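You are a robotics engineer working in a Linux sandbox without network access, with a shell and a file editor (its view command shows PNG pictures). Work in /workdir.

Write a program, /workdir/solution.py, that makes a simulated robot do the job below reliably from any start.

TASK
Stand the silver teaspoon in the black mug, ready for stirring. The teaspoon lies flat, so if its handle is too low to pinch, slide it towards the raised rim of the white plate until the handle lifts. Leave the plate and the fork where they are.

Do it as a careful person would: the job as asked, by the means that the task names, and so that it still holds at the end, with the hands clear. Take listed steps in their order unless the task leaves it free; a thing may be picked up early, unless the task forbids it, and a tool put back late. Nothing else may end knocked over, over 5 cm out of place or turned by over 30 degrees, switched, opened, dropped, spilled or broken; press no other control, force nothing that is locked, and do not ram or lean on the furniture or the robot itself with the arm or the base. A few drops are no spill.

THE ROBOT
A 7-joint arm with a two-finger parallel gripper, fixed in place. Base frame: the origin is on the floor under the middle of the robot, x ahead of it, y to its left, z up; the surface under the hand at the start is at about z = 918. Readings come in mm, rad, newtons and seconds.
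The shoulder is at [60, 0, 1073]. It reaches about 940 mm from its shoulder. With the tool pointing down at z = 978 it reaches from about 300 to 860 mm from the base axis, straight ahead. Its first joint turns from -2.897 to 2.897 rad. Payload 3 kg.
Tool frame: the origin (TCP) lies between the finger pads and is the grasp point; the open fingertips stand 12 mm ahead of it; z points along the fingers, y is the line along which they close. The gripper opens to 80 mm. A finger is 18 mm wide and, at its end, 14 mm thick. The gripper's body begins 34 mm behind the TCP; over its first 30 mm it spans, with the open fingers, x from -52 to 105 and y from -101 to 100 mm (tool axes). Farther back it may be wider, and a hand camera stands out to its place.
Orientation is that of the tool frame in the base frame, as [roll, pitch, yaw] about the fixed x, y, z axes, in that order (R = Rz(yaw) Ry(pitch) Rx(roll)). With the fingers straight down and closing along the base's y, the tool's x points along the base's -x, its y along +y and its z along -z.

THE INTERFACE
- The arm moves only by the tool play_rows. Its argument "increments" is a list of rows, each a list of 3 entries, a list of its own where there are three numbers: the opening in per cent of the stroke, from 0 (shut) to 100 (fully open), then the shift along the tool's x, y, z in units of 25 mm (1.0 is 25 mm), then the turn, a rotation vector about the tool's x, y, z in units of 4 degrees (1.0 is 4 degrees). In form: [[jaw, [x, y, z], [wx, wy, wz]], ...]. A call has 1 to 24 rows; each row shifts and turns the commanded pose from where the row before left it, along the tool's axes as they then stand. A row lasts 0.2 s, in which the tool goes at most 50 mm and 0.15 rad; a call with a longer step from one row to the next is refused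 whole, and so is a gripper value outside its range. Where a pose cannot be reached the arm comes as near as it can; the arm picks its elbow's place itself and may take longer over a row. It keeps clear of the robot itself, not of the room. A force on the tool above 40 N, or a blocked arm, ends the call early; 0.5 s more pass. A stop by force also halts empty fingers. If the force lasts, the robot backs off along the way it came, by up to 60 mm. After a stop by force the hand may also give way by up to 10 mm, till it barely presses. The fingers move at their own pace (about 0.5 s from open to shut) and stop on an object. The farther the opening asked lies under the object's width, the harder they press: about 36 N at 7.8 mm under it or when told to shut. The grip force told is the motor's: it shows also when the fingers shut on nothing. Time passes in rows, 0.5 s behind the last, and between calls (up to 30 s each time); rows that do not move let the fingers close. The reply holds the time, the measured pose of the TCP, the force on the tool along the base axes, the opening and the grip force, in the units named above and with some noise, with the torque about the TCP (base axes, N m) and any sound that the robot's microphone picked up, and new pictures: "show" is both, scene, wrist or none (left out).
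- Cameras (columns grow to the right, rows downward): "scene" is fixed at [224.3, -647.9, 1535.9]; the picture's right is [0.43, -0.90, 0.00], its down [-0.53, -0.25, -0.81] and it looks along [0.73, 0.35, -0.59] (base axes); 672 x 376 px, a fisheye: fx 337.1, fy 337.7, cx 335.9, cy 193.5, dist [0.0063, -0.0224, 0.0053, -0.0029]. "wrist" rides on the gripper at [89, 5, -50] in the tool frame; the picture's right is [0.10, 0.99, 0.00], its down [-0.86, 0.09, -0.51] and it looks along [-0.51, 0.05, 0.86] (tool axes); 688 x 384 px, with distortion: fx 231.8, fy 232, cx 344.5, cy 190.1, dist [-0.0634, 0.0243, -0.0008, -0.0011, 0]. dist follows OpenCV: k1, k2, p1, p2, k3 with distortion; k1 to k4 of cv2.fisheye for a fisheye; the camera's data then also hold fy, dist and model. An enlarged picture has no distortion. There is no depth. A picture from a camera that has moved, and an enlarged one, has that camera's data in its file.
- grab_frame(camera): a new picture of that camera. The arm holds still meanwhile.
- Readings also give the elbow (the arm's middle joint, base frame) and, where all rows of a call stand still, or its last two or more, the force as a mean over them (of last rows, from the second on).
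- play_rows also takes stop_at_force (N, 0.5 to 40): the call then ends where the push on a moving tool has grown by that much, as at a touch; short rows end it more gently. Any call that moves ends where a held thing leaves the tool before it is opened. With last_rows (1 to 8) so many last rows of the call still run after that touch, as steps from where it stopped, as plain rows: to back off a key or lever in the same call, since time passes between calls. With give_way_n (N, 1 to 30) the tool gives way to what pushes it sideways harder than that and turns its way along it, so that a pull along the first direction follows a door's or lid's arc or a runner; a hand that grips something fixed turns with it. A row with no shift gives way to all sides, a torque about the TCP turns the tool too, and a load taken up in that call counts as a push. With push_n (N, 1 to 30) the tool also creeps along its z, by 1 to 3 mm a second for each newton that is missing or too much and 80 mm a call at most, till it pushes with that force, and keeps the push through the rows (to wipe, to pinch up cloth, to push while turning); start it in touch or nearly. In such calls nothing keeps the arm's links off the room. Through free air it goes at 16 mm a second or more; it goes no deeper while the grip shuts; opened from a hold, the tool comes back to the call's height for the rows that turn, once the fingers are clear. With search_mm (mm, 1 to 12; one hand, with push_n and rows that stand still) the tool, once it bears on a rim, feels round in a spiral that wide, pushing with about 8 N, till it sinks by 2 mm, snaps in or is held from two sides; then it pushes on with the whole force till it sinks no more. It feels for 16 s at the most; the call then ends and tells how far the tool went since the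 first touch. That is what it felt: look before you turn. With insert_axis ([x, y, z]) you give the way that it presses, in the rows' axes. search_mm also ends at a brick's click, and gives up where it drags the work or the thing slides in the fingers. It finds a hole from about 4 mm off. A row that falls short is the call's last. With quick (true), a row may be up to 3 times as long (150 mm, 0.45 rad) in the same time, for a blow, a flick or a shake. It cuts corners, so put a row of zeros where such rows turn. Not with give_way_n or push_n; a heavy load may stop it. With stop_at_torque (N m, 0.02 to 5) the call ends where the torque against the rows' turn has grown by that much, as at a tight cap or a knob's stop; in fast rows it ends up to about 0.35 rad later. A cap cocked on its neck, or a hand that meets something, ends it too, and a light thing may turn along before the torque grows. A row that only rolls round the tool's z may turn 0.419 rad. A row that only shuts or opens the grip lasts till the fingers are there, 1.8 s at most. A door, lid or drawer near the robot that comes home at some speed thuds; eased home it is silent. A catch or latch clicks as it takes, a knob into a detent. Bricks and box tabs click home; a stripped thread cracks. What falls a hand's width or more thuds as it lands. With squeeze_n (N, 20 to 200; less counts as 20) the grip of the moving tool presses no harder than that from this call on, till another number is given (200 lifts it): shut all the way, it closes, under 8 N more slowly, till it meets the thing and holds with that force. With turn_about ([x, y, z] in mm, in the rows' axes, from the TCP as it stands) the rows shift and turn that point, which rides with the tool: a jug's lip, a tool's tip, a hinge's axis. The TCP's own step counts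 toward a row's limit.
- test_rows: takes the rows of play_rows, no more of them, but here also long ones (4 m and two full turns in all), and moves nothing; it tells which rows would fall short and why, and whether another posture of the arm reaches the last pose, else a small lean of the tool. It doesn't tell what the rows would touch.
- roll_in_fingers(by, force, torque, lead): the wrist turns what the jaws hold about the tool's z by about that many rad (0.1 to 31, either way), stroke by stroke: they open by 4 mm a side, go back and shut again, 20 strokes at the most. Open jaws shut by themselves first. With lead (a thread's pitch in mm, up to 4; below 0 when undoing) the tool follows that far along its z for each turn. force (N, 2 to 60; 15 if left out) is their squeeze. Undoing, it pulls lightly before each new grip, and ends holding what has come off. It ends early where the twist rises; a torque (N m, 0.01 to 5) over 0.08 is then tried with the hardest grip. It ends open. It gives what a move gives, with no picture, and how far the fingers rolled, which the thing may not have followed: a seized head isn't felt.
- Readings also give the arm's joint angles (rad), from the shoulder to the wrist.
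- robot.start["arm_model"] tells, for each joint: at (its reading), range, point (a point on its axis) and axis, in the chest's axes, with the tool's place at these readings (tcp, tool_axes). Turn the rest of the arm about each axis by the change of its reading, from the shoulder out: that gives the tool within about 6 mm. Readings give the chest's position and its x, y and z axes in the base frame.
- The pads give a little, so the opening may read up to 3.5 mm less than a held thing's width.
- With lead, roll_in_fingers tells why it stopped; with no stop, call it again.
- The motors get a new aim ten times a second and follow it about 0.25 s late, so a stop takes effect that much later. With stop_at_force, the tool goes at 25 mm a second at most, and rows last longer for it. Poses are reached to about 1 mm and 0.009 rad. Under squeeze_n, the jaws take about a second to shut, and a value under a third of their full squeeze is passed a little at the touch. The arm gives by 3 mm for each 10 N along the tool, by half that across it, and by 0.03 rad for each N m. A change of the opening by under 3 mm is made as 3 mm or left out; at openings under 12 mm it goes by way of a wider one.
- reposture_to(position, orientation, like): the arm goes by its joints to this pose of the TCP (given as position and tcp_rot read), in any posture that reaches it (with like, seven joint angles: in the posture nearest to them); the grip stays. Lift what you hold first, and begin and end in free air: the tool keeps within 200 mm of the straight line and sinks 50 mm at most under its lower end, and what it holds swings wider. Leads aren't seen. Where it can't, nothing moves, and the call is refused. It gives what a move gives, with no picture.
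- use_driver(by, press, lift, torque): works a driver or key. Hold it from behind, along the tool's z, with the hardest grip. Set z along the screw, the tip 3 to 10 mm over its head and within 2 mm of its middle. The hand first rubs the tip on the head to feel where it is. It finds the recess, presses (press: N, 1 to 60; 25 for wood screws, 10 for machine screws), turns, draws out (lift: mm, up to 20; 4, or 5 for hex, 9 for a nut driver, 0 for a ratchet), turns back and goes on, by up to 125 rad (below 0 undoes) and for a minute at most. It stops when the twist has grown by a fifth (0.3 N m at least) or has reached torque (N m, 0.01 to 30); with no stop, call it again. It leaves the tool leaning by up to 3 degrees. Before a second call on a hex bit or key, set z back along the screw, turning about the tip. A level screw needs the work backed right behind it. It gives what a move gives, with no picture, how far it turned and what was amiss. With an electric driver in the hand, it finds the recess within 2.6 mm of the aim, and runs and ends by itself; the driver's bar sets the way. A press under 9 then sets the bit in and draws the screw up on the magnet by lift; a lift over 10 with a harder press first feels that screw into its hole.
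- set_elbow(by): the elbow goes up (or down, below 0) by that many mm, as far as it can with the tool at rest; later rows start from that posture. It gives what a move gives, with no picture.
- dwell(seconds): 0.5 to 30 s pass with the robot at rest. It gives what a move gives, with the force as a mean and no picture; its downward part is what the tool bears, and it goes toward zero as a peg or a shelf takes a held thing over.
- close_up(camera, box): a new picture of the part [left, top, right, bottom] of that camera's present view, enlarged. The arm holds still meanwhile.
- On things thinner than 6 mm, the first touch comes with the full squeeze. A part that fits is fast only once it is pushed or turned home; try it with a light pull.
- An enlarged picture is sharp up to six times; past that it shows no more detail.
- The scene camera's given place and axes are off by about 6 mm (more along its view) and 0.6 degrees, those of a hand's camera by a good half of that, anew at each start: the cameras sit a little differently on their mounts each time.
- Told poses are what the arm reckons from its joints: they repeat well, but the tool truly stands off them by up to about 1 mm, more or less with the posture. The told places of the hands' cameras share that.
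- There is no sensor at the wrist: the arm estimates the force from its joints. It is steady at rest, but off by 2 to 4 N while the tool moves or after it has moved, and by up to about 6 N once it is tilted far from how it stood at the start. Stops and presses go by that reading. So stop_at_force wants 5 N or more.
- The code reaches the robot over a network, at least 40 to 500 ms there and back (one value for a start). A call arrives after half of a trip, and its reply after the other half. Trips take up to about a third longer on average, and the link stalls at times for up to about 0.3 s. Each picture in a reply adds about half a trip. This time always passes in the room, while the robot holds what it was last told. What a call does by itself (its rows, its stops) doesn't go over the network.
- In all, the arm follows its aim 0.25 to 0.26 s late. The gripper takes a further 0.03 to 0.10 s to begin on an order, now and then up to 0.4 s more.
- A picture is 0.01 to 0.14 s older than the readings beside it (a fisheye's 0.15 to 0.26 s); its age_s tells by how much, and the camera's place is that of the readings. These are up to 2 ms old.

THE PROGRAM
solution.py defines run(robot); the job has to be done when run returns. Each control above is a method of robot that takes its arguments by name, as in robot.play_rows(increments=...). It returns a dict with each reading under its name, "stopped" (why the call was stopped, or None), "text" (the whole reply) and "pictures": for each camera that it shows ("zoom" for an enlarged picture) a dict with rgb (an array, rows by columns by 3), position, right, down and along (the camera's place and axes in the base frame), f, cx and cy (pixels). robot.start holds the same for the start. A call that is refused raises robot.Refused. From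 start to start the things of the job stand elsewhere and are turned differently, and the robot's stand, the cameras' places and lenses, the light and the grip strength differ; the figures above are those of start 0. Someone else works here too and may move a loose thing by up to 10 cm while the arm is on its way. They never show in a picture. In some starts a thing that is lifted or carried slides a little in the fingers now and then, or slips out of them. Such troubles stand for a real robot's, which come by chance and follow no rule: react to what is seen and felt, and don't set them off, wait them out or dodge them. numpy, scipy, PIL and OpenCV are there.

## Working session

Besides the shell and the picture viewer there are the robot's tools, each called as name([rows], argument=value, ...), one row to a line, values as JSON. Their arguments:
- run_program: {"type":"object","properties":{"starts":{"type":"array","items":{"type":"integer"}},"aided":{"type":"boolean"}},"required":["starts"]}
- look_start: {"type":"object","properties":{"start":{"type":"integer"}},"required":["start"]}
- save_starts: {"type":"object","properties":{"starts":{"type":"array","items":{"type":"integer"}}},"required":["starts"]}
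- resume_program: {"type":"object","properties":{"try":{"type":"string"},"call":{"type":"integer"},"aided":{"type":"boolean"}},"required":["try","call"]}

Start 0 reads:
time_s: 0.0
position: [380.3, 125.9, 1257.6]
tcp_rot: [-3.14, 0.0, -3.142]
contact_force: [0.0, 0.0, 0.0]
ft_torque: [0.0, 0.0, 0.0]
gripper_width: 80.0
grasp_force: 0.0
joint angles: [0.237, -0.656, 0.093, 2.203, 0.054, 1.593, 0.311]
elbow: [-66.2, -23.0, 1374.2]
chest position: [0.0, 0.1, 1072.7]
chest axes: [[1.0, 0.0, 0.0], [0.0, 1.0, 0.0], [0.0, 0.0, 1.0]]
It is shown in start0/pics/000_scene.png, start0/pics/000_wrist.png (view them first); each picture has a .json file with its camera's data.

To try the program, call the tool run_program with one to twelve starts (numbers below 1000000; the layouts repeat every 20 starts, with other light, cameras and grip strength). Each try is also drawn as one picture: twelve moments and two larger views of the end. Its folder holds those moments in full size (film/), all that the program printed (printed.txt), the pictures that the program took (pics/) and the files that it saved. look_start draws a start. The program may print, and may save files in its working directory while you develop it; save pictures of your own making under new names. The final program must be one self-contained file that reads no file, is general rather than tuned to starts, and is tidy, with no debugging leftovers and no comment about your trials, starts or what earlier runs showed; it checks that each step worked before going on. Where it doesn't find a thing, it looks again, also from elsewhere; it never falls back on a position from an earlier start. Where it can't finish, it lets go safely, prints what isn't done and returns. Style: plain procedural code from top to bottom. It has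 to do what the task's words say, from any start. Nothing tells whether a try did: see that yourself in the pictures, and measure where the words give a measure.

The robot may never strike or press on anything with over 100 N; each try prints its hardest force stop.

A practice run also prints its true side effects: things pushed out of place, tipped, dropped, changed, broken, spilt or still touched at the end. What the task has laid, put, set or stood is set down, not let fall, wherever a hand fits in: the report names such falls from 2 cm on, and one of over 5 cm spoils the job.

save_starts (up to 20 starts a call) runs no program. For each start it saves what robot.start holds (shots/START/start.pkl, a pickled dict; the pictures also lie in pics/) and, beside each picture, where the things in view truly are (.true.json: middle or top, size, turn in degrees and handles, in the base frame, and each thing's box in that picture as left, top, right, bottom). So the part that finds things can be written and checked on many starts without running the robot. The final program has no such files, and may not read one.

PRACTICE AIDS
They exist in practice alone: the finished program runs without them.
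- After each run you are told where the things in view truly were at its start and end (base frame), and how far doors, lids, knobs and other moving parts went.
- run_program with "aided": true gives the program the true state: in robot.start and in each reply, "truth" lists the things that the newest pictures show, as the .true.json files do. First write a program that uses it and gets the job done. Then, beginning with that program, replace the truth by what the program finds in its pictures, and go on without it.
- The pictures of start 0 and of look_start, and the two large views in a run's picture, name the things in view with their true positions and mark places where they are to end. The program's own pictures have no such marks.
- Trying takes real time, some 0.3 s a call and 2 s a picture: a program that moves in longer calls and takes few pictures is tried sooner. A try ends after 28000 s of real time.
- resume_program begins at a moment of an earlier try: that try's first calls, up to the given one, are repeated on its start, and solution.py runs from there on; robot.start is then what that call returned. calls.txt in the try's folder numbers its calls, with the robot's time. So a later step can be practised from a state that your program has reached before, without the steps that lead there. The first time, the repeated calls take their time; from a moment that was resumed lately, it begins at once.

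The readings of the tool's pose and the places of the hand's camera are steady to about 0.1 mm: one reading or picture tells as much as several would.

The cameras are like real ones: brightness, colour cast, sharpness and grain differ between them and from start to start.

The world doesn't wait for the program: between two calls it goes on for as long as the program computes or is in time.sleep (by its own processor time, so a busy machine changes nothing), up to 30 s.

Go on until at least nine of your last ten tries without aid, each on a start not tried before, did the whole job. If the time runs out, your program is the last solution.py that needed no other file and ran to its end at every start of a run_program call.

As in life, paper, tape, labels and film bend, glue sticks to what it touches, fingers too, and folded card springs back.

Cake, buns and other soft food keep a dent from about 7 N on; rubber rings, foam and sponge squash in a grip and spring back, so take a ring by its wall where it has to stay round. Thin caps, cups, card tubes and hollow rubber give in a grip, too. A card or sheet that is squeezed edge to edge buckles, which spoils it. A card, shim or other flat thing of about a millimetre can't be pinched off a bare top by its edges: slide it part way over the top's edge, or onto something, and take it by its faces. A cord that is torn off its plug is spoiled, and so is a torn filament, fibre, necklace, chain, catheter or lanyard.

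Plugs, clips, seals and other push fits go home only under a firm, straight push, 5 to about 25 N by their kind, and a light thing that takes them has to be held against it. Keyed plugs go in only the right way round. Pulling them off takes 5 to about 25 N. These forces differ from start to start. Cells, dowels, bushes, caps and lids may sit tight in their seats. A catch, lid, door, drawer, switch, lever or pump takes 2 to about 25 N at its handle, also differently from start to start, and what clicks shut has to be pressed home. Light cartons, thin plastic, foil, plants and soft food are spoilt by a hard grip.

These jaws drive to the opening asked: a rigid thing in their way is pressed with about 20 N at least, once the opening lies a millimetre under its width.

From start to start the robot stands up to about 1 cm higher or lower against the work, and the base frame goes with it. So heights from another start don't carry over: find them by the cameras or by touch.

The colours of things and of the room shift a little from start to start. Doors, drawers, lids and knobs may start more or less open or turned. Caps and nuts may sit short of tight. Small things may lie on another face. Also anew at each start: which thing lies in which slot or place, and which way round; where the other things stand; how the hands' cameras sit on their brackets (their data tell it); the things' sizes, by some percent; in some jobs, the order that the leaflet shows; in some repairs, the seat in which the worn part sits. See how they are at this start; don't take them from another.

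```bash
cd /workdir; ls -laR . | head -50; cat start0/pics/*.json; nproc; python3 -c "import cv2, scipy, numpy; print(cv2.__version__, scipy.__version__, numpy.__version__)"
```

```text
.:
total 16
drwxr-xr-x  4 agent agent 4096 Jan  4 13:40 .
drwxr-xr-x 22 root  root  4096 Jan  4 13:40 ..
drwxr-xr-x  2 agent agent 4096 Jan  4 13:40 pics
drwxr-xr-x  3 agent agent 4096 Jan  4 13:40 start0

./pics:
total 8
drwxr-xr-x 2 agent agent 4096 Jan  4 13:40 .
drwxr-xr-x 4 agent agent 4096 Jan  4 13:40 ..

./start0:
total 12
drwxr-xr-x 3 agent agent 4096 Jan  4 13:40 .
drwxr-xr-x 4 agent agent 4096 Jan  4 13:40 ..
drwxr-xr-x 2 agent agent 4096 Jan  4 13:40 pics

./start0/pics:
total 688
drwxr-xr-x 2 agent agent   4096 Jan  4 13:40 .
drwxr-xr-x 3 agent agent   4096 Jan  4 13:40 ..
-rw-r--r-- 1 agent agent    272 Jan  1  1970 000_scene.json
-rw-r--r-- 1 agent agent 365028 Jan  1  1970 000_scene.png
-rw-r--r-- 1 agent agent    277 Jan  1  1970 000_wrist.json
-rw-r--r-- 1 agent agent 318867 Jan  1  1970 000_wrist.png
{"position": [224.3, -647.9, 1535.9], "right": [0.43, -0.9028, 0.0], "down": [-0.5287, -0.2518, -0.8106], "along": [0.7319, 0.3485, -0.5856], "f": 337.1, "cx": 335.9, "cy": 193.5, "fy": 337.7, "dist": [0.0063, -0.0224, 0.0053, -0.0029], "model": "fisheye", "age_s": 0.153}{"position": [293.1, 130.9, 1307.2], "right": [-0.1038, 0.9946, -0.0046], "down": [0.8567, 0.0918, 0.5076], "along": [0.5052, 0.0488, -0.8616], "f": 231.8, "cx": 344.5, "cy": 190.1, "fy": 232.0, "dist": [-0.0634, 0.0243, -0.0008, -0.0011, 0], "model": "radial", "age_s": 0.024}2
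4.12.0 1.16.1 2.3.5
```

View /workdir/start0/pics/000_scene.png

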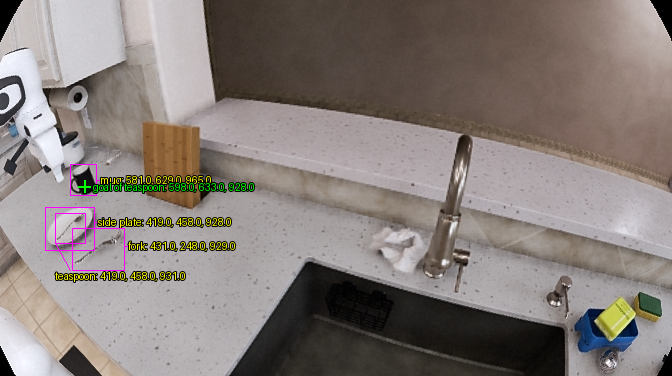

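View /workdir/start0/pics/000_wrist.png

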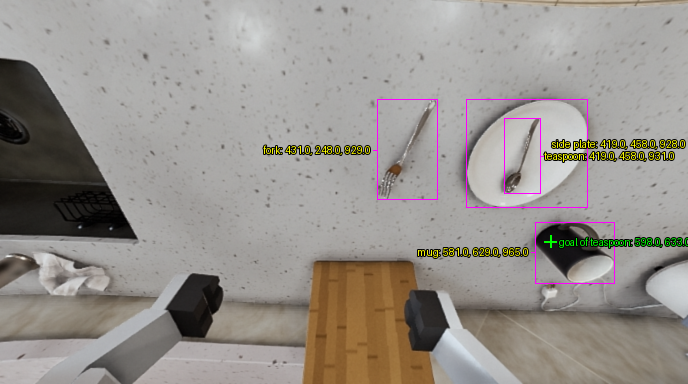

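save_starts(starts=[0,1,2,3,4,5,6,7,8,9,10,11,12,13,14,15,16,17,18,19])

```text
shots/0: start.pkl, pics/000_scene.true.json, pics/000_wrist.true.json
shots/1: start.pkl, pics/000_scene.true.json, pics/000_wrist.true.json
shots/2: start.pkl, pics/000_scene.true.json, pics/000_wrist.true.json
shots/3: start.pkl, pics/000_scene.true.json, pics/000_wrist.true.json
shots/4: start.pkl, pics/000_scene.true.json, pics/000_wrist.true.json
shots/5: start.pkl, pics/000_scene.true.json, pics/000_wrist.true.json
shots/6: start.pkl, pics/000_scene.true.json, pics/000_wrist.true.json
shots/7: start.pkl, pics/000_scene.true.json, pics/000_wrist.true.json
shots/8: start.pkl, pics/000_scene.true.json, pics/000_wrist.true.json
shots/9: start.pkl, pics/000_scene.true.json, pics/000_wrist.true.json
shots/10: start.pkl, pics/000_scene.true.json, pics/000_wrist.true.json
shots/11: start.pkl, pics/000_scene.true.json, pics/000_wrist.true.json
shots/12: start.pkl, pics/000_scene.true.json, pics/000_wrist.true.json
shots/13: start.pkl, pics/000_scene.true.json, pics/000_wrist.true.json
shots/14: start.pkl, pics/000_scene.true.json, pics/000_wrist.true.json
shots/15: start.pkl, pics/000_scene.true.json, pics/000_wrist.true.json
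shots/16: start.pkl, pics/000_scene.true.json, pics/000_wrist.true.json
shots/17: start.pkl, pics/000_scene.true.json, pics/000_wrist.true.json
shots/18: start.pkl, pics/000_scene.true.json, pics/000_wrist.true.json
shots/19: start.pkl, pics/000_scene.true.json, pics/000_wrist.true.json
```

```bash
cd /workdir; ls shots/0 shots/0/pics; cat shots/0/pics/*.true.json; python3 -c "
import pickle
s=pickle.load(open('shots/0/start.pkl','rb'))
for k,v in s.items():
    if k=='pictures':
        for c,p in v.items():
            print(c,{a:(b if a!='rgb' else b.shape) for a,b in p.items()})
    else: print(k,v)
"
```

```text
shots/0:
pics
start.pkl

shots/0/pics:
000_scene.json
000_scene.png
000_scene.true.json
000_wrist.json
000_wrist.png
000_wrist.true.json
{"time_s": 0.0, "things": [{"name": "teaspoon", "centre": [419.0, 458.0, 931.0], "size": [140.0, 29.0, 14.0], "yaw": 3.0, "tilt": 0, "foot_top_z": [924.0, 938.0], "handles": [[400.0, 456.0, 931.0]], "box": [55, 213, 85, 243]}, {"name": "mug", "centre": [581.0, 629.0, 965.0], "size": [116.0, 78.0, 95.0], "yaw": -167.0, "tilt": 0, "foot_top_z": [918.0, 1013.0], "handles": [[528.0, 617.0, 973.0]], "box": [70, 164, 96, 195]}, {"name": "side plate", "centre": [419.0, 458.0, 928.0], "size": [200.0, 197.0, 20.0], "yaw": 3.0, "tilt": 0, "foot_top_z": [918.0, 938.0], "box": [45, 207, 94, 250]}, {"name": "fork", "centre": [431.0, 248.0, 929.0], "size": [186.0, 24.0, 23.0], "yaw": -17.0, "tilt": 0, "foot_top_z": [918.0, 941.0], "handles": [[406.0, 256.0, 925.0]], "box": [72, 228, 124, 270]}]}{"time_s": 0.0, "things": [{"name": "teaspoon", "centre": [419.0, 458.0, 931.0], "size": [140.0, 29.0, 14.0], "yaw": 3.0, "tilt": 0, "foot_top_z": [924.0, 938.0], "handles": [[400.0, 456.0, 931.0]], "box": [504, 118, 540, 193]}, {"name": "mug",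 "centre": [581.0, 629.0, 965.0], "size": [116.0, 78.0, 95.0], "yaw": -167.0, "tilt": 0, "foot_top_z": [918.0, 1013.0], "handles": [[528.0, 617.0, 973.0]], "box": [535, 222, 614, 283]}, {"name": "side plate", "centre": [419.0, 458.0, 928.0], "size": [200.0, 197.0, 20.0], "yaw": 3.0, "tilt": 0, "foot_top_z": [918.0, 938.0], "box": [466, 99, 587, 207]}, {"name": "fork", "centre": [431.0, 248.0, 929.0], "size": [186.0, 24.0, 23.0], "yaw": -17.0, "tilt": 0, "foot_top_z": [918.0, 941.0], "handles": [[406.0, 256.0, 925.0]], "box": [377, 99, 437, 199]}]}stopped None
text time_s: 0.0
position: [380.3, 125.9, 1257.6]
tcp_rot: [-3.14, 0.0, -3.142]
contact_force: [0.0, 0.0, 0.0]
ft_torque: [0.0, 0.0, 0.0]
gripper_width: 80.0
grasp_force: 0.0
joint angles: [0.237, -0.656, 0.093, 2.203, 0.054, 1.593, 0.311]
elbow: [-66.2, -23.0, 1374.2]
chest position: [0.0, 0.1, 1072.7]
chest axes: [[1.0, 0.0, 0.0], [0.0, 1.0, 0.0], [0.0, 0.0, 1.0]]
time_s 0.0
position [380.3, 125.9, 1257.6]
tcp_rot [-3.14, 0.0, -3.142]
contact_force [0.0, 0.0, 0.0]
ft_torque [0.0, 0.0, 0.0]
gripper_width 80.0
grasp_force 0.0
joint angles [0.237, -0.656, 0.093, 2.203, 0.054, 1.593, 0.311]
elbow [-66.2, -23.0, 1374.2]
chest position [0.0, 0.1, 1072.7]
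chest axes [[1.0, 0.0, 0.0], [0.0, 1.0, 0.0], [0.0, 0.0, 1.0]]
scene {'position': array([ 224.3, -647.9, 1535.9]), 'right': array([ 0.43  , -0.9028,  0.    ]), 'down': array([-0.5287, -0.2518, -0.8106]), 'along': array([ 0.7319,  0.3485, -0.5856]), 'f': 337.1, 'cx': 335.9, 'cy': 193.5, 'fy': 337.7, 'dist': array([ 0.0063, -0.0224,  0.0053, -0.0029]), 'model': 'fisheye', 'age_s': 0.153, 'rgb': (376, 672, 3)}
wrist {'position': array([ 293.1,  130.9, 1307.2]), 'right': array([-0.1038,  0.9946, -0.0046]), 'down': array([0.8567, 0.0918, 0.5076]), 'along': array([ 0.5052,  0.0488, -0.8616]), 'f': 231.8, 'cx': 344.5, 'cy': 190.1, 'fy': 232.0, 'dist': array([-0.0634,  0.0243, -0.0008, -0.0011,  0.    ]), 'model': 'radial', 'age_s': 0.024, 'rgb': (384, 688, 3)}
arm_model {'at': [0.23824, -0.65572, 0.09163, 2.20226, 0.05463, 1.59279, 0.31137], 'range': [[-2.86234, 2.86234], [-1.72788, 1.72788], [-2.86234, 2.86234], [0.10472, 3.03687], [-2.86234, 2.86234], [-0.57596, 3.12414], [-3.64774, 2.07694]], 'point': [[60.0, 0.0, 0.0], [60.0, 0.0, 0.0], [-127.2, -45.5, 250.5], [-65.7, -22.8, 300.6], [296.5, 99.0, 391.4], [296.5, 99.0, 391.4], [380.3, 125.9, 284.4]], 'axis': [[0.0, 0.0, 1.0], [-0.236, 0.9718, 0.0], [-0.5925, -0.1439, 0.7926], [-0.3055, 0.9506, -0.0558], [0.9514, 0.3071, 0.0221], [-0.3071, 0.9517, -0.0011], [0.0005, -0.001, -1.0]], 'slides': [False, False, False, False, False, False, False], 'tcp': [380.3, 125.8, 184.4], 'tool_axes': [[-1.0, -0.0008, -0.0005], [-0.0008, 1.0, -0.001], [0.0005, -0.001, -1.0]]}
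```

```bash
cd /workdir; python3 -c "
import pickle,json
for i in range(20):
    s=pickle.load(open(f'shots/{i}/start.pkl','rb'))
    t={}
    for c in ('scene','wrist'):
        for th in json.load(open(f'shots/{i}/pics/000_{c}.true.json'))['things']:
            t[th['name']]=th
    print(i,s['position'],s['tcp_rot'], s['pictures']['wrist']['f'], s['pictures']['scene']['position'])
    for n,th in t.items(): print('    ',n,th['centre'],th['size'],th['yaw'],th['tilt'],th['foot_top_z'],th.get('handles'))
"
python3 -c "
import cv2,numpy as np
for k in range(2):
  ims=[cv2.imread(f'shots/{i}/pics/000_wrist.png') for i in range(k*10,k*10+10)]
  for i,im in enumerate(ims): cv2.putText(im,str(k*10+i),(10,30),0,1,(0,0,255),2)
  cv2.imwrite(f'pics/wrist_all{k}.png',np.vstack([np.hstack(ims[j*2:j*2+2]) for j in range(5)]))
"
```

```text
0 [380.3, 125.9, 1257.6] [-3.14, 0.0, -3.142] 231.8 [ 224.3 -647.9 1535.9]
     teaspoon [419.0, 458.0, 931.0] [140.0, 29.0, 14.0] 3.0 0 [924.0, 938.0] [[400.0, 456.0, 931.0]]
     mug [581.0, 629.0, 965.0] [116.0, 78.0, 95.0] -167.0 0 [918.0, 1013.0] [[528.0, 617.0, 973.0]]
     side plate [419.0, 458.0, 928.0] [200.0, 197.0, 20.0] 3.0 0 [918.0, 938.0] None
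     fork [431.0, 248.0, 929.0] [186.0, 24.0, 23.0] -17.0 0 [918.0, 941.0] [[406.0, 256.0, 925.0]]
1 [97.9, 434.0, 1309.4] [3.142, 0.0, -3.141] 286.6 [ 401.8  649.7 1686.9]
     teaspoon [501.0, 179.0, 924.0] [140.0, 29.0, 14.0] 7.0 0 [917.0, 931.0] [[482.0, 177.0, 924.0]]
     mug [599.0, 647.0, 958.0] [116.0, 78.0, 95.0] 79.0 0 [911.0, 1006.0] [[609.0, 700.0, 966.0]]
     side plate [501.0, 179.0, 921.0] [200.0, 197.0, 20.0] 7.0 0 [911.0, 931.0] None
2 [449.5, 182.8, 1310.0] [-3.142, 0.0, -3.142] 287.7 [  52.6  500.4 1527.5]
     teaspoon [421.0, 202.0, 924.0] [140.0, 29.0, 14.0] -1.0 0 [917.0, 931.0] [[401.0, 202.0, 924.0]]
     mug [543.0, 504.0, 958.0] [116.0, 78.0, 95.0] 120.0 0 [911.0, 1006.0] [[516.0, 550.0, 966.0]]
     side plate [421.0, 202.0, 921.0] [200.0, 197.0, 20.0] -1.0 0 [911.0, 931.0] None
     fork [419.0, -21.0, 923.0] [190.0, 24.0, 23.0] 38.0 0 [911.0, 934.0] [[398.0, -38.0, 919.0]]
3 [127.8, 462.8, 1326.0] [-3.141, 0.0, -3.141] 249.2 [ 400.2  649.3 1692.9]
     teaspoon [451.0, 505.0, 930.0] [140.0, 29.0, 14.0] 5.0 0 [923.0, 937.0] [[431.0, 503.0, 930.0]]
     mug [360.0, 705.0, 965.0] [116.0, 78.0, 95.0] -74.0 0 [917.0, 1012.0] [[375.0, 654.0, 973.0]]
     side plate [451.0, 505.0, 927.0] [200.0, 197.0, 20.0] 5.0 0 [917.0, 937.0] None
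4 [375.8, 268.0, 1298.2] [-3.141, 0.0, -3.142] 277.3 [ 399.9  495.4 1541.6]
     teaspoon [441.0, 211.0, 937.0] [140.0, 29.0, 14.0] 4.0 0 [930.0, 944.0] [[422.0, 210.0, 937.0]]
     mug [366.0, 686.0, 971.0] [116.0, 78.0, 95.0] -17.0 0 [924.0, 1019.0] [[417.0, 670.0, 979.0]]
     side plate [441.0, 211.0, 934.0] [200.0, 197.0, 20.0] 4.0 0 [924.0, 944.0] None
5 [492.1, 22.1, 1245.4] [3.14, 0.0, -3.141] 302.2 [ 399.8  646.8 1682.4]
     teaspoon [510.0, 143.0, 919.0] [140.0, 29.0, 14.0] -6.0 0 [912.0, 926.0] [[490.0, 145.0, 919.0]]
     mug [465.0, 492.0, 953.0] [116.0, 78.0, 95.0] 147.0 0 [906.0, 1001.0] [[420.0, 521.0, 961.0]]
     side plate [510.0, 143.0, 916.0] [200.0, 197.0, 20.0] -6.0 0 [906.0, 926.0] None
     bamboo stand [761.0, -49.0, 1022.0] [146.0, 224.0, 233.0] 33.0 0 [906.0, 1138.0] None
     fork [428.0, -129.0, 917.0] [182.0, 23.0, 23.0] 48.0 0 [906.0, 929.0] [[411.0, -148.0, 913.0]]
6 [375.4, 84.0, 1259.7] [-3.141, 0.0, -3.142] 239.3 [ 219.   647.  1697.8]
     teaspoon [464.0, 244.0, 934.0] [140.0, 29.0, 14.0] 6.0 0 [927.0, 941.0] [[444.0, 242.0, 934.0]]
     mug [274.0, 625.0, 969.0] [116.0, 78.0, 95.0] 30.0 0 [921.0, 1016.0] [[321.0, 652.0, 977.0]]
     side plate [464.0, 244.0, 931.0] [200.0, 197.0, 20.0] 6.0 0 [921.0, 941.0] None
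     fork [509.0, -18.0, 932.0] [185.0, 24.0, 22.0] 25.0 0 [921.0, 943.0] [[486.0, -29.0, 928.0]]
7 [189.2, 498.3, 1291.0] [-3.141, 0.0, 3.141] 261.7 [ 398.2  495.2 1541.7]
     teaspoon [463.0, 150.0, 936.0] [140.0, 29.0, 14.0] 1.0 0 [929.0, 943.0] [[444.0, 150.0, 936.0]]
     mug [458.0, 379.0, 970.0] [116.0, 78.0, 95.0] -134.0 0 [923.0, 1018.0] [[421.0, 341.0, 978.0]]
     side plate [463.0, 150.0, 933.0] [200.0, 197.0, 20.0] 1.0 0 [923.0, 943.0] None
8 [328.4, 257.9, 1267.8] [-3.142, 0.0, -3.141] 245.8 [ 403.   648.2 1693.3]
     teaspoon [443.0, 255.0, 930.0] [140.0, 29.0, 14.0] 3.0 0 [923.0, 937.0] [[424.0, 254.0, 929.0]]
     mug [434.0, 589.0, 964.0] [116.0, 78.0, 95.0] 28.0 0 [916.0, 1011.0] [[481.0, 614.0, 972.0]]
     side plate [443.0, 255.0, 926.0] [200.0, 197.0, 20.0] 3.0 0 [916.0, 936.0] None
     fork [390.0, 9.0, 927.0] [202.0, 26.0, 20.0] 57.0 0 [916.0, 937.0] [[375.0, -14.0, 923.0]]
9 [304.4, 383.5, 1266.4] [-3.141, 0.0, -3.142] 261.7 [  49.4 -494.7 1686.7]
     teaspoon [504.0, 26.0, 921.0] [140.0, 29.0, 14.0] 0.0 0 [914.0, 928.0] [[484.0, 25.0, 920.0]]
     mug [423.0, 353.0, 955.0] [116.0, 78.0, 95.0] -27.0 0 [907.0, 1002.0] [[471.0, 328.0, 963.0]]
     side plate [504.0, 26.0, 917.0] [200.0, 197.0, 20.0] 0.0 0 [907.0, 927.0] None
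10 [388.7, -222.7, 1248.4] [3.142, -0.002, 3.142] 259.0 [ 401.  -500.  1536.4]
     teaspoon [642.0, -402.0, 934.0] [140.0, 29.0, 14.0] -5.0 0 [927.0, 941.0] [[622.0, -400.0, 933.0]]
     mug [708.0, 73.0, 968.0] [116.0, 78.0, 95.0] 113.0 0 [920.0, 1015.0] [[687.0, 122.0, 976.0]]
     side plate [642.0, -402.0, 930.0] [200.0, 197.0, 20.0] -5.0 0 [920.0, 940.0] None
11 [93.5, 452.9, 1320.7] [3.142, 0.0, -3.14] 278.7 [ 223.4  647.3 1533.2]
     teaspoon [505.0, 109.0, 929.0] [140.0, 29.0, 14.0] 1.0 0 [922.0, 936.0] [[486.0, 108.0, 928.0]]
     mug [420.0, 527.0, 963.0] [116.0, 78.0, 95.0] -4.0 0 [915.0, 1010.0] [[474.0, 523.0, 971.0]]
     side plate [505.0, 109.0, 925.0] [200.0, 197.0, 20.0] 1.0 0 [915.0, 935.0] None
12 [471.0, 287.6, 1275.3] [3.141, 0.0, -3.141] 253.4 [ 405.1  647.6 1531.3]
     teaspoon [555.0, 194.0, 925.0] [140.0, 29.0, 14.0] -5.0 0 [918.0, 932.0] [[535.0, 196.0, 924.0]]
     mug [520.0, 446.0, 959.0] [116.0, 78.0, 95.0] -18.0 0 [911.0, 1006.0] [[571.0, 430.0, 967.0]]
     side plate [555.0, 194.0, 921.0] [200.0, 197.0, 20.0] -5.0 0 [911.0, 931.0] None
13 [-14.3, 484.8, 1225.9] [-3.142, 0.0, -3.141] 295.6 [ 220.8  497.  1533.1]
     teaspoon [432.0, 290.0, 930.0] [140.0, 29.0, 14.0] 6.0 0 [923.0, 937.0] [[413.0, 288.0, 929.0]]
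     mug [307.0, 531.0, 964.0] [116.0, 78.0, 95.0] -78.0 0 [916.0, 1011.0] [[318.0, 479.0, 972.0]]
     side plate [432.0, 290.0, 926.0] [200.0, 197.0, 20.0] 6.0 0 [916.0, 936.0] None
14 [230.5, 409.2, 1263.8] [3.141, 0.0, -3.14] 270.3 [ 221.3  649.6 1532.9]
     teaspoon [522.0, 177.0, 930.0] [140.0, 29.0, 14.0] -4.0 0 [923.0, 937.0] [[503.0, 179.0, 930.0]]
     mug [516.0, 488.0, 964.0] [116.0, 78.0, 95.0] 126.0 0 [917.0, 1012.0] [[484.0, 532.0, 972.0]]
     side plate [522.0, 177.0, 927.0] [200.0, 197.0, 20.0] -4.0 0 [917.0, 937.0] None
15 [443.3, -72.0, 1260.4] [3.141, -0.002, -3.141] 287.2 [ 404.6  498.5 1696.5]
     teaspoon [489.0, 198.0, 931.0] [140.0, 29.0, 14.0] 5.0 0 [924.0, 939.0] [[469.0, 196.0, 931.0]]
     mug [568.0, 463.0, 966.0] [116.0, 78.0, 95.0] -111.0 0 [918.0, 1013.0] [[549.0, 413.0, 974.0]]
     side plate [489.0, 198.0, 928.0] [200.0, 197.0, 20.0] 5.0 0 [918.0, 938.0] None
     fork [547.0, -4.0, 929.0] [200.0, 26.0, 22.0] -3.0 0 [918.0, 940.0] [[519.0, -2.0, 925.0]]
16 [451.2, -141.8, 1324.0] [-3.138, -0.004, -3.14] 300.4 [ 218.6 -496.8 1525.6]
     teaspoon [495.0, 42.0, 922.0] [140.0, 29.0, 14.0] -6.0 0 [915.0, 929.0] [[476.0, 44.0, 922.0]]
     mug [518.0, 482.0, 956.0] [116.0, 78.0, 95.0] -3.0 0 [909.0, 1004.0] [[571.0, 480.0, 964.0]]
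     side plate [495.0, 42.0, 919.0] [200.0, 197.0, 20.0] -6.0 0 [909.0, 929.0] None
     fork [504.0, -165.0, 920.0] [184.0, 24.0, 22.0] 51.0 0 [909.0, 931.0] [[487.0, -185.0, 916.0]]
     bamboo stand [764.0, -68.0, 1023.0] [155.0, 221.0, 229.0] -29.0 0 [909.0, 1138.0] None
17 [254.2, 478.0, 1290.2] [-3.142, 0.0, 3.142] 239.5 [ 221.3  644.9 1524.4]
     teaspoon [490.0, 405.0, 919.0] [140.0, 29.0, 14.0] 0.0 0 [912.0, 926.0] [[471.0, 405.0, 918.0]]
     mug [414.0, 747.0, 953.0] [116.0, 78.0, 95.0] -148.0 0 [905.0, 1000.0] [[369.0, 718.0, 961.0]]
     side plate [490.0, 405.0, 915.0] [200.0, 197.0, 20.0] 0.0 0 [905.0, 925.0] None
18 [407.4, 263.7, 1310.4] [-3.142, 0.0, -3.141] 250.0 [  48.4 -495.1 1528.1]
     teaspoon [622.0, 196.0, 922.0] [140.0, 29.0, 14.0] -6.0 0 [915.0, 929.0] [[602.0, 198.0, 922.0]]
     mug [714.0, 441.0, 957.0] [116.0, 78.0, 95.0] 178.0 0 [909.0, 1004.0] [[660.0, 443.0, 965.0]]
     side plate [622.0, 196.0, 919.0] [200.0, 197.0, 20.0] -6.0 0 [909.0, 929.0] None
19 [225.0, -391.5, 1305.8] [3.142, 0.0, -3.141] 295.0 [ 225.4 -499.8 1693.3]
     teaspoon [607.0, -447.0, 927.0] [140.0, 29.0, 14.0] -7.0 0 [920.0, 934.0] [[588.0, -445.0, 927.0]]
     mug [718.0, 33.0, 961.0] [116.0, 78.0, 95.0] 16.0 0 [914.0, 1009.0] [[769.0, 48.0, 969.0]]
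     side plate [607.0, -447.0, 924.0] [200.0, 197.0, 20.0] -7.0 0 [914.0, 934.0] None
```

View /workdir/pics/wrist_all0.png

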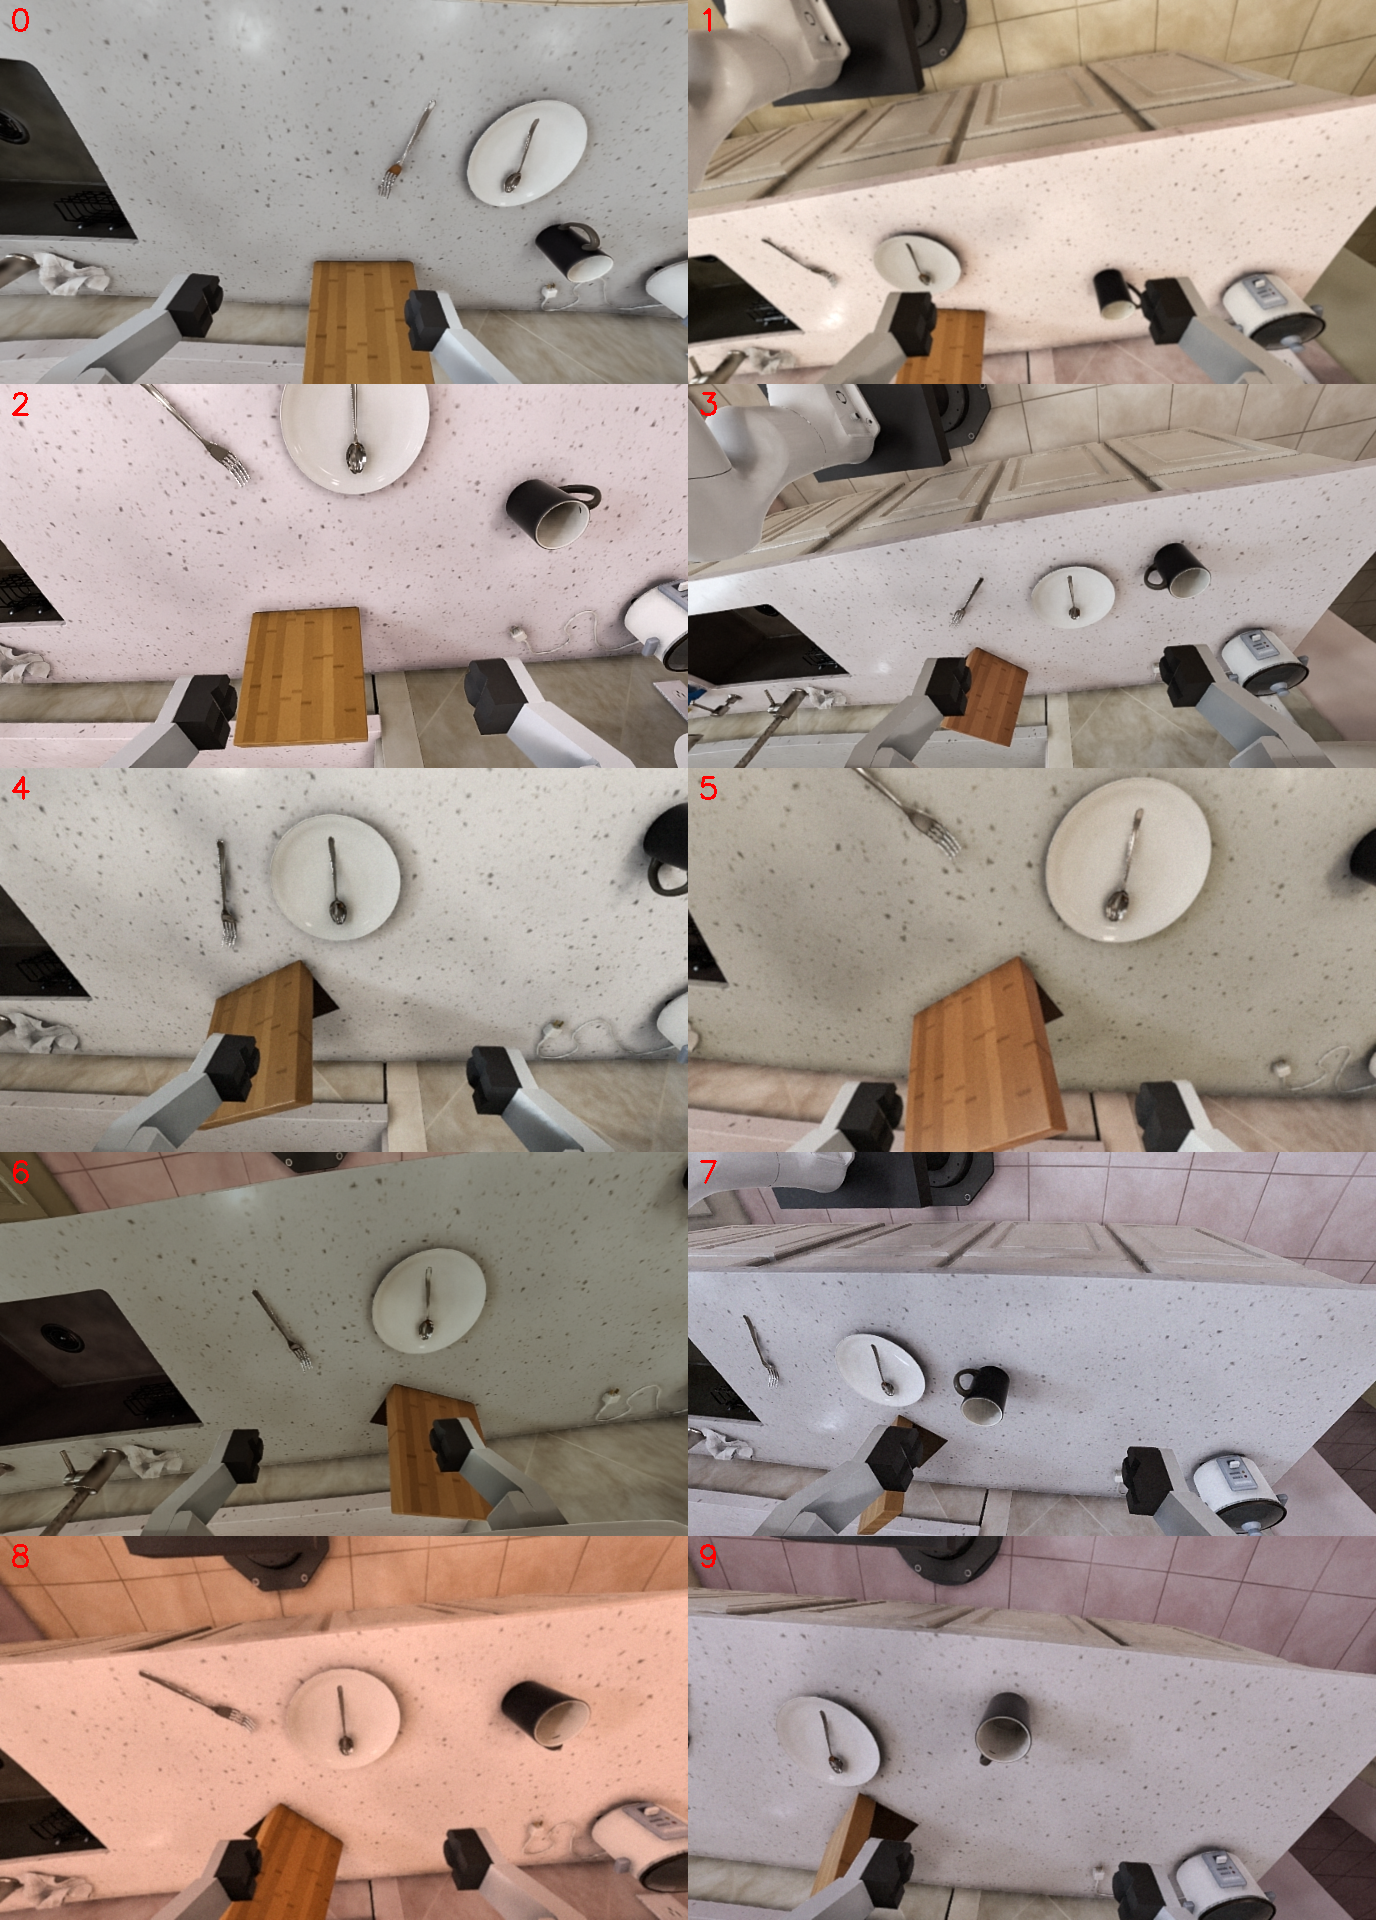

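View /workdir/pics/wrist_all1.png

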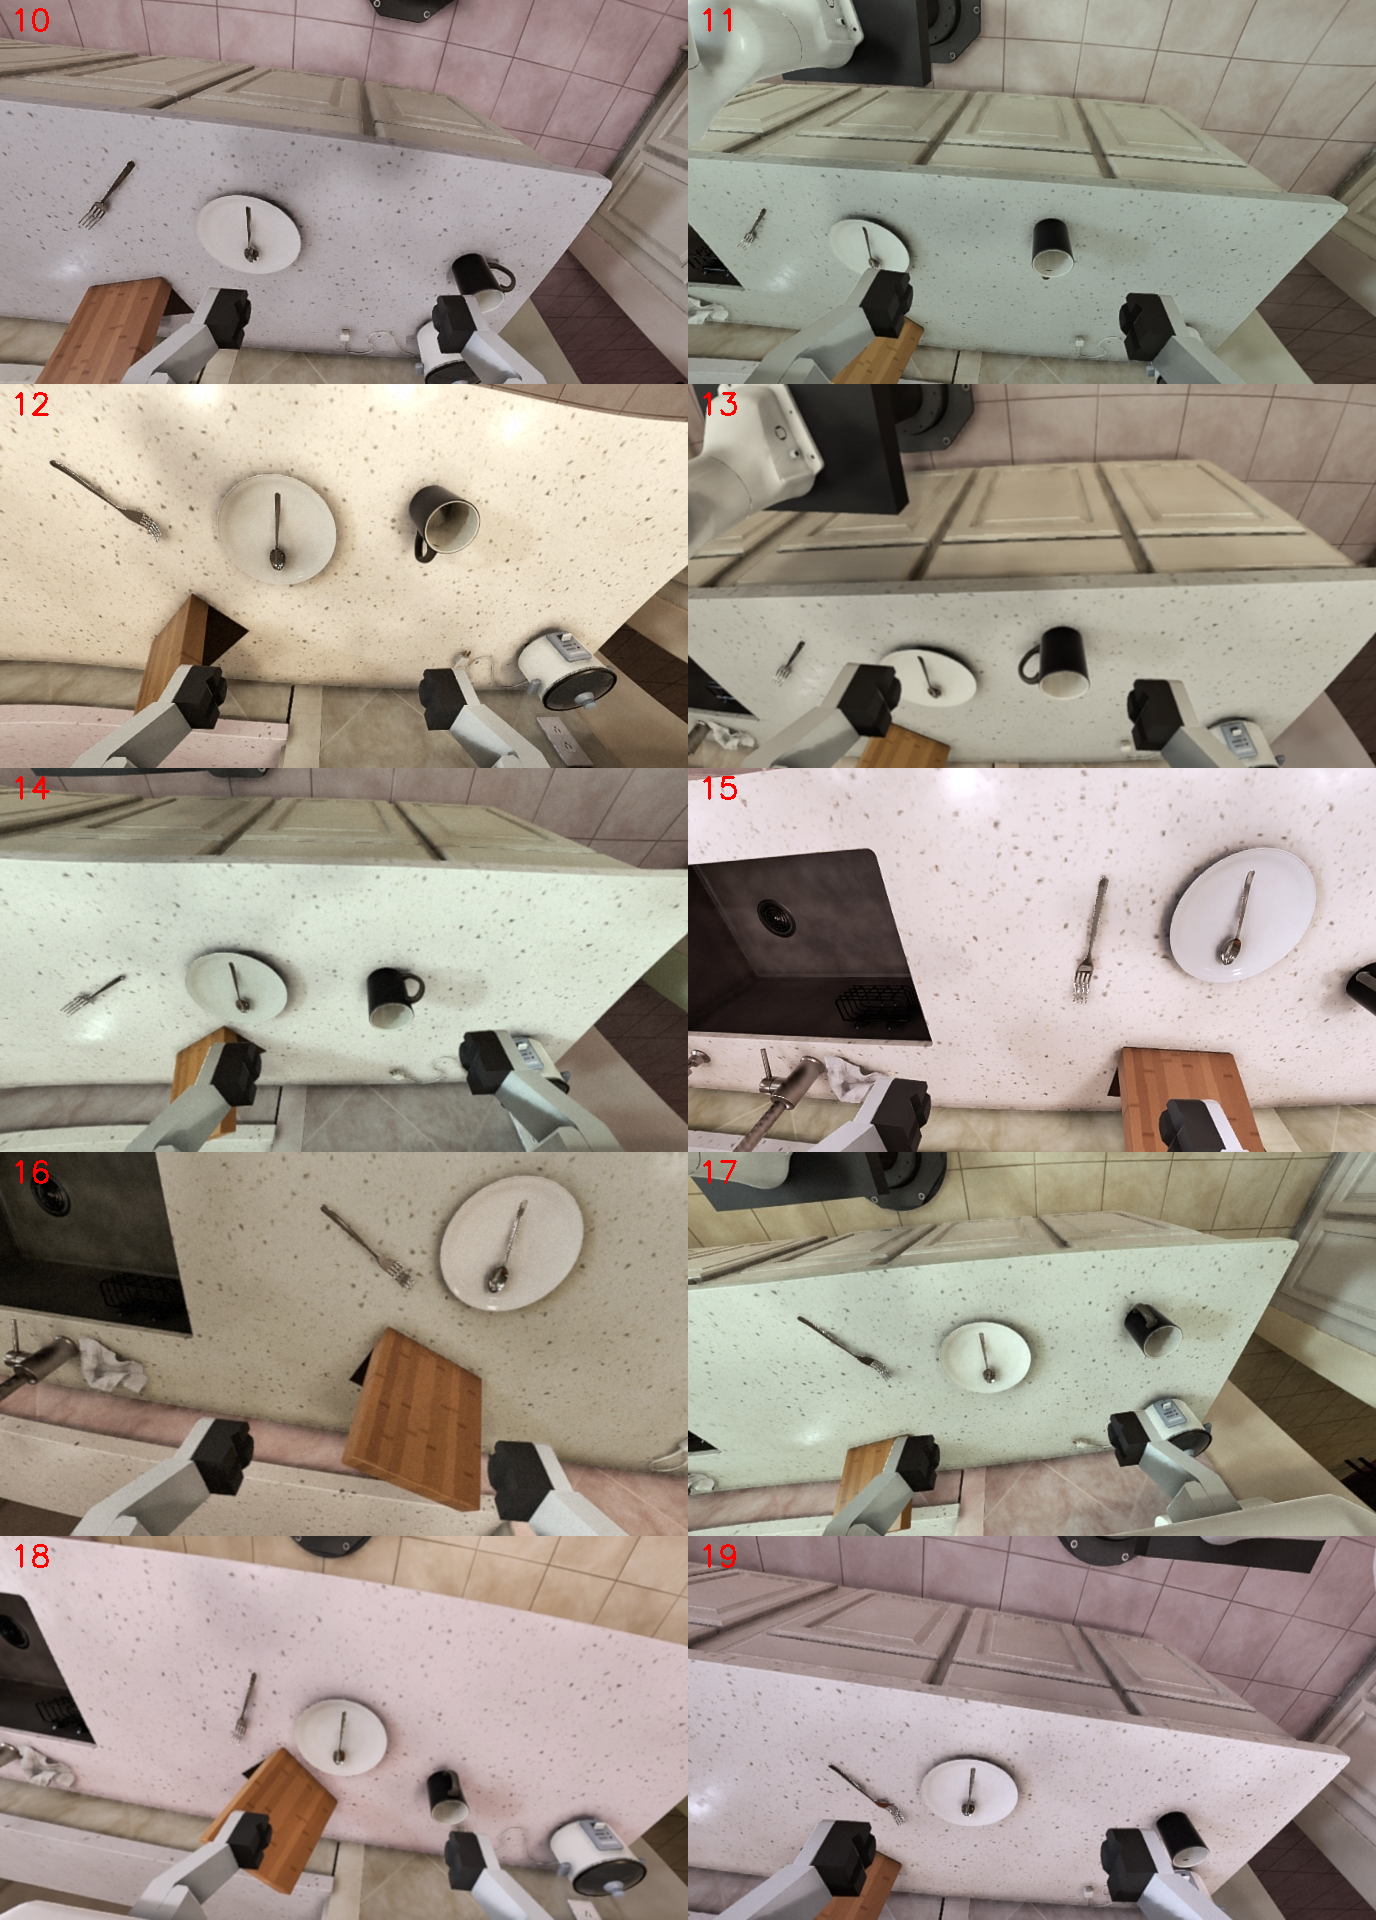

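```bash
cd /workdir; python3 -c "
import cv2,numpy as np,pickle
ids=[0,1,2,9,10,12,16,17,18,19]
ims=[cv2.imread(f'shots/{i}/pics/000_scene.png') for i in ids]
for i,im in zip(ids,ims): cv2.putText(im,str(i),(10,30),0,1,(0,0,255),2)
cv2.imwrite(f'pics/scene_all.png',np.vstack([np.hstack(ims[j*2:j*2+2]) for j in range(5)]))
from scipy.spatial.transform import Rotation as Ro
np.set_printoptions(precision=3,suppress=True,linewidth=200)
for i in range(20):
    s=pickle.load(open(f'shots/{i}/start.pkl','rb'))
    R=Ro.from_euler('xyz',s['tcp_rot']).as_matrix();w=s['pictures']['wrist']
    print(i,R.T@(w['position']-s['position']),R.T@w['along'],R.T@w['right'],w['f'],w['dist'],w['model'],w['rgb'].shape, s['joint angles'])
"
```

```text
0 [ 87.202   4.885 -49.608] [-0.505  0.05   0.862] [0.104 0.995 0.003] 231.8 [-0.063  0.024 -0.001 -0.001  0.   ] radial (384, 688, 3) [0.237, -0.656, 0.093, 2.203, 0.054, 1.593, 0.311]
1 [ 89.402  -3.867 -50.198] [-0.562 -0.018  0.827] [-0.054  0.998 -0.015] 286.6 [-0.118  0.045  0.001 -0.     0.   ] radial (384, 688, 3) [1.159, -0.353, 0.251, 1.815, 0.087, 1.67, 1.403]
2 [ 85.301   2.585 -48.299] [-0.576  0.004  0.817] [-0.038  0.999 -0.032] 287.7 [-0.06   0.006  0.001 -0.     0.   ] radial (384, 688, 3) [0.356, -0.354, 0.063, 1.829, 0.023, 1.667, 0.419]
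3 [ 86.401  -1.679 -50.199] [-0.613 -0.059  0.788] [-0.081  0.997  0.012] 249.2 [-0.086  0.023  0.001 -0.001  0.   ] radial (384, 688, 3) [1.262, -0.227, 0.136, 1.66, 0.031, 1.707, 1.4]
4 [ 85.499  -2.164 -49.999] [-0.566 -0.023  0.824] [0.018 0.999 0.04 ] 277.3 [-0.044  0.009 -0.001 -0.001  0.   ] radial (384, 688, 3) [0.613, -0.414, 0.068, 1.911, 0.028, 1.642, 0.675]
5 [ 86.498   4.233 -51.193] [-0.564  0.003  0.826] [-0.002  1.    -0.005] 302.2 [-0.064  0.005  0.001 -0.001  0.   ] radial (384, 688, 3) [0.03, -0.391, 0.017, 2.03, 0.009, 1.503, 0.045]
6 [ 90.899  -2.969 -53.998] [-0.582  0.032  0.812] [-0.016  0.999 -0.051] 239.3 [-0.058  0.017  0.001  0.002  0.   ] radial (384, 688, 3) [0.129, -0.707, 0.084, 2.231, 0.054, 1.616, 0.195]
7 [ 88.203   5.519 -48.103] [-0.557 -0.052  0.829] [0.021 0.997 0.077] 261.7 [-0.07   0.014 -0.    -0.001  0.   ] radial (384, 688, 3) [1.276, -0.11, 0.038, 1.63, 0.003, 1.621, 1.314]
8 [ 87.401  -1.628 -48.901] [-0.524 -0.001  0.851] [-0.036  0.999 -0.021] 245.8 [-0.043  0.024  0.001 -0.     0.   ] radial (384, 688, 3) [0.675, -0.562, 0.063, 2.11, 0.033, 1.592, 0.73]
9 [ 89.498  -5.268 -52.497] [-0.5    0.011  0.866] [0.086 0.996 0.037] 261.7 [-0.06   0.011 -0.001 -0.     0.   ] radial (384, 688, 3) [0.949, -0.314, 0.045, 1.906, 0.014, 1.55, 0.991]
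10 [ 92.204  -0.284 -51.816] [-0.524  0.048  0.851] [ 0.062  0.998 -0.018] 259.0 [-0.096  0.015  0.001 -0.001  0.   ] radial (384, 688, 3) [-0.496, -0.497, -0.075, 2.112, -0.037, 1.529, -0.559]
11 [ 88.699   0.621 -49.4  ] [-0.558 -0.012  0.83 ] [0.067 0.996 0.059] 278.7 [-0.104  0.035  0.001  0.002  0.   ] radial (384, 688, 3) [1.18, -0.283, 0.253, 1.721, 0.07, 1.695, 1.433]
12 [ 85.297   5.78  -48.997] [-0.545  0.041  0.837] [ 0.041  0.999 -0.023] 253.4 [-0.117  0.031  0.001 -0.002  0.   ] radial (384, 688, 3) [0.586, -0.164, 0.023, 1.73, 0.003, 1.574, 0.607]
13 [ 86.799   2.072 -50.199] [-0.608  0.029  0.794] [0.067 0.998 0.014] 295.6 [-0.081  0.004  0.001  0.001  0.   ] radial (384, 688, 3) [0.559, -0.435, 0.946, 1.904, 0.349, 1.508, 1.435]
14 [ 89.704  -2.328 -49.001] [-0.625  0.01   0.781] [-0.03   0.999 -0.037] 270.3 [-0.079  0.033  0.001  0.     0.   ] radial (384, 688, 3) [1.114, -0.351, 0.051, 1.946, 0.017, 1.545, 1.159]
15 [ 88.399  -4.619 -48.226] [-0.52  -0.025  0.854] [0.048 0.997 0.058] 287.2 [-0.088  0.015 -0.001 -0.001  0.   ] radial (384, 688, 3) [-0.094, -0.511, -0.066, 2.093, -0.033, 1.562, -0.152]
16 [ 85.614   1.343 -53.863] [-0.548 -0.058  0.835] [0.02  0.996 0.082] 300.4 [-0.044 -0.001  0.001  0.     0.   ] radial (384, 688, 3) [-0.253, -0.382, -0.068, 1.815, -0.03, 1.71, -0.323]
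17 [ 92.7    -0.241 -52.2  ] [-0.571  0.051  0.819] [-0.054  0.994 -0.1  ] 239.5 [-0.068  0.013 -0.    -0.     0.   ] radial (384, 688, 3) [1.168, -0.106, 0.016, 1.628, 0.002, 1.621, 1.183]
18 [ 88.899   2.474 -51.399] [-0.519 -0.047  0.854] [0.041 0.996 0.079] 250.0 [-0.047  0.004 -0.    -0.001  0.   ] radial (384, 688, 3) [0.579, -0.337, 0.054, 1.812, 0.017, 1.667, 0.632]
19 [ 86.899   1.23  -52.901] [-0.543  0.04   0.839] [ 0.052  0.999 -0.013] 295.0 [-0.052  0.005 -0.     0.002  0.   ] radial (384, 688, 3) [-1.075, -0.375, -0.073, 1.857, -0.026, 1.658, -1.147]
```

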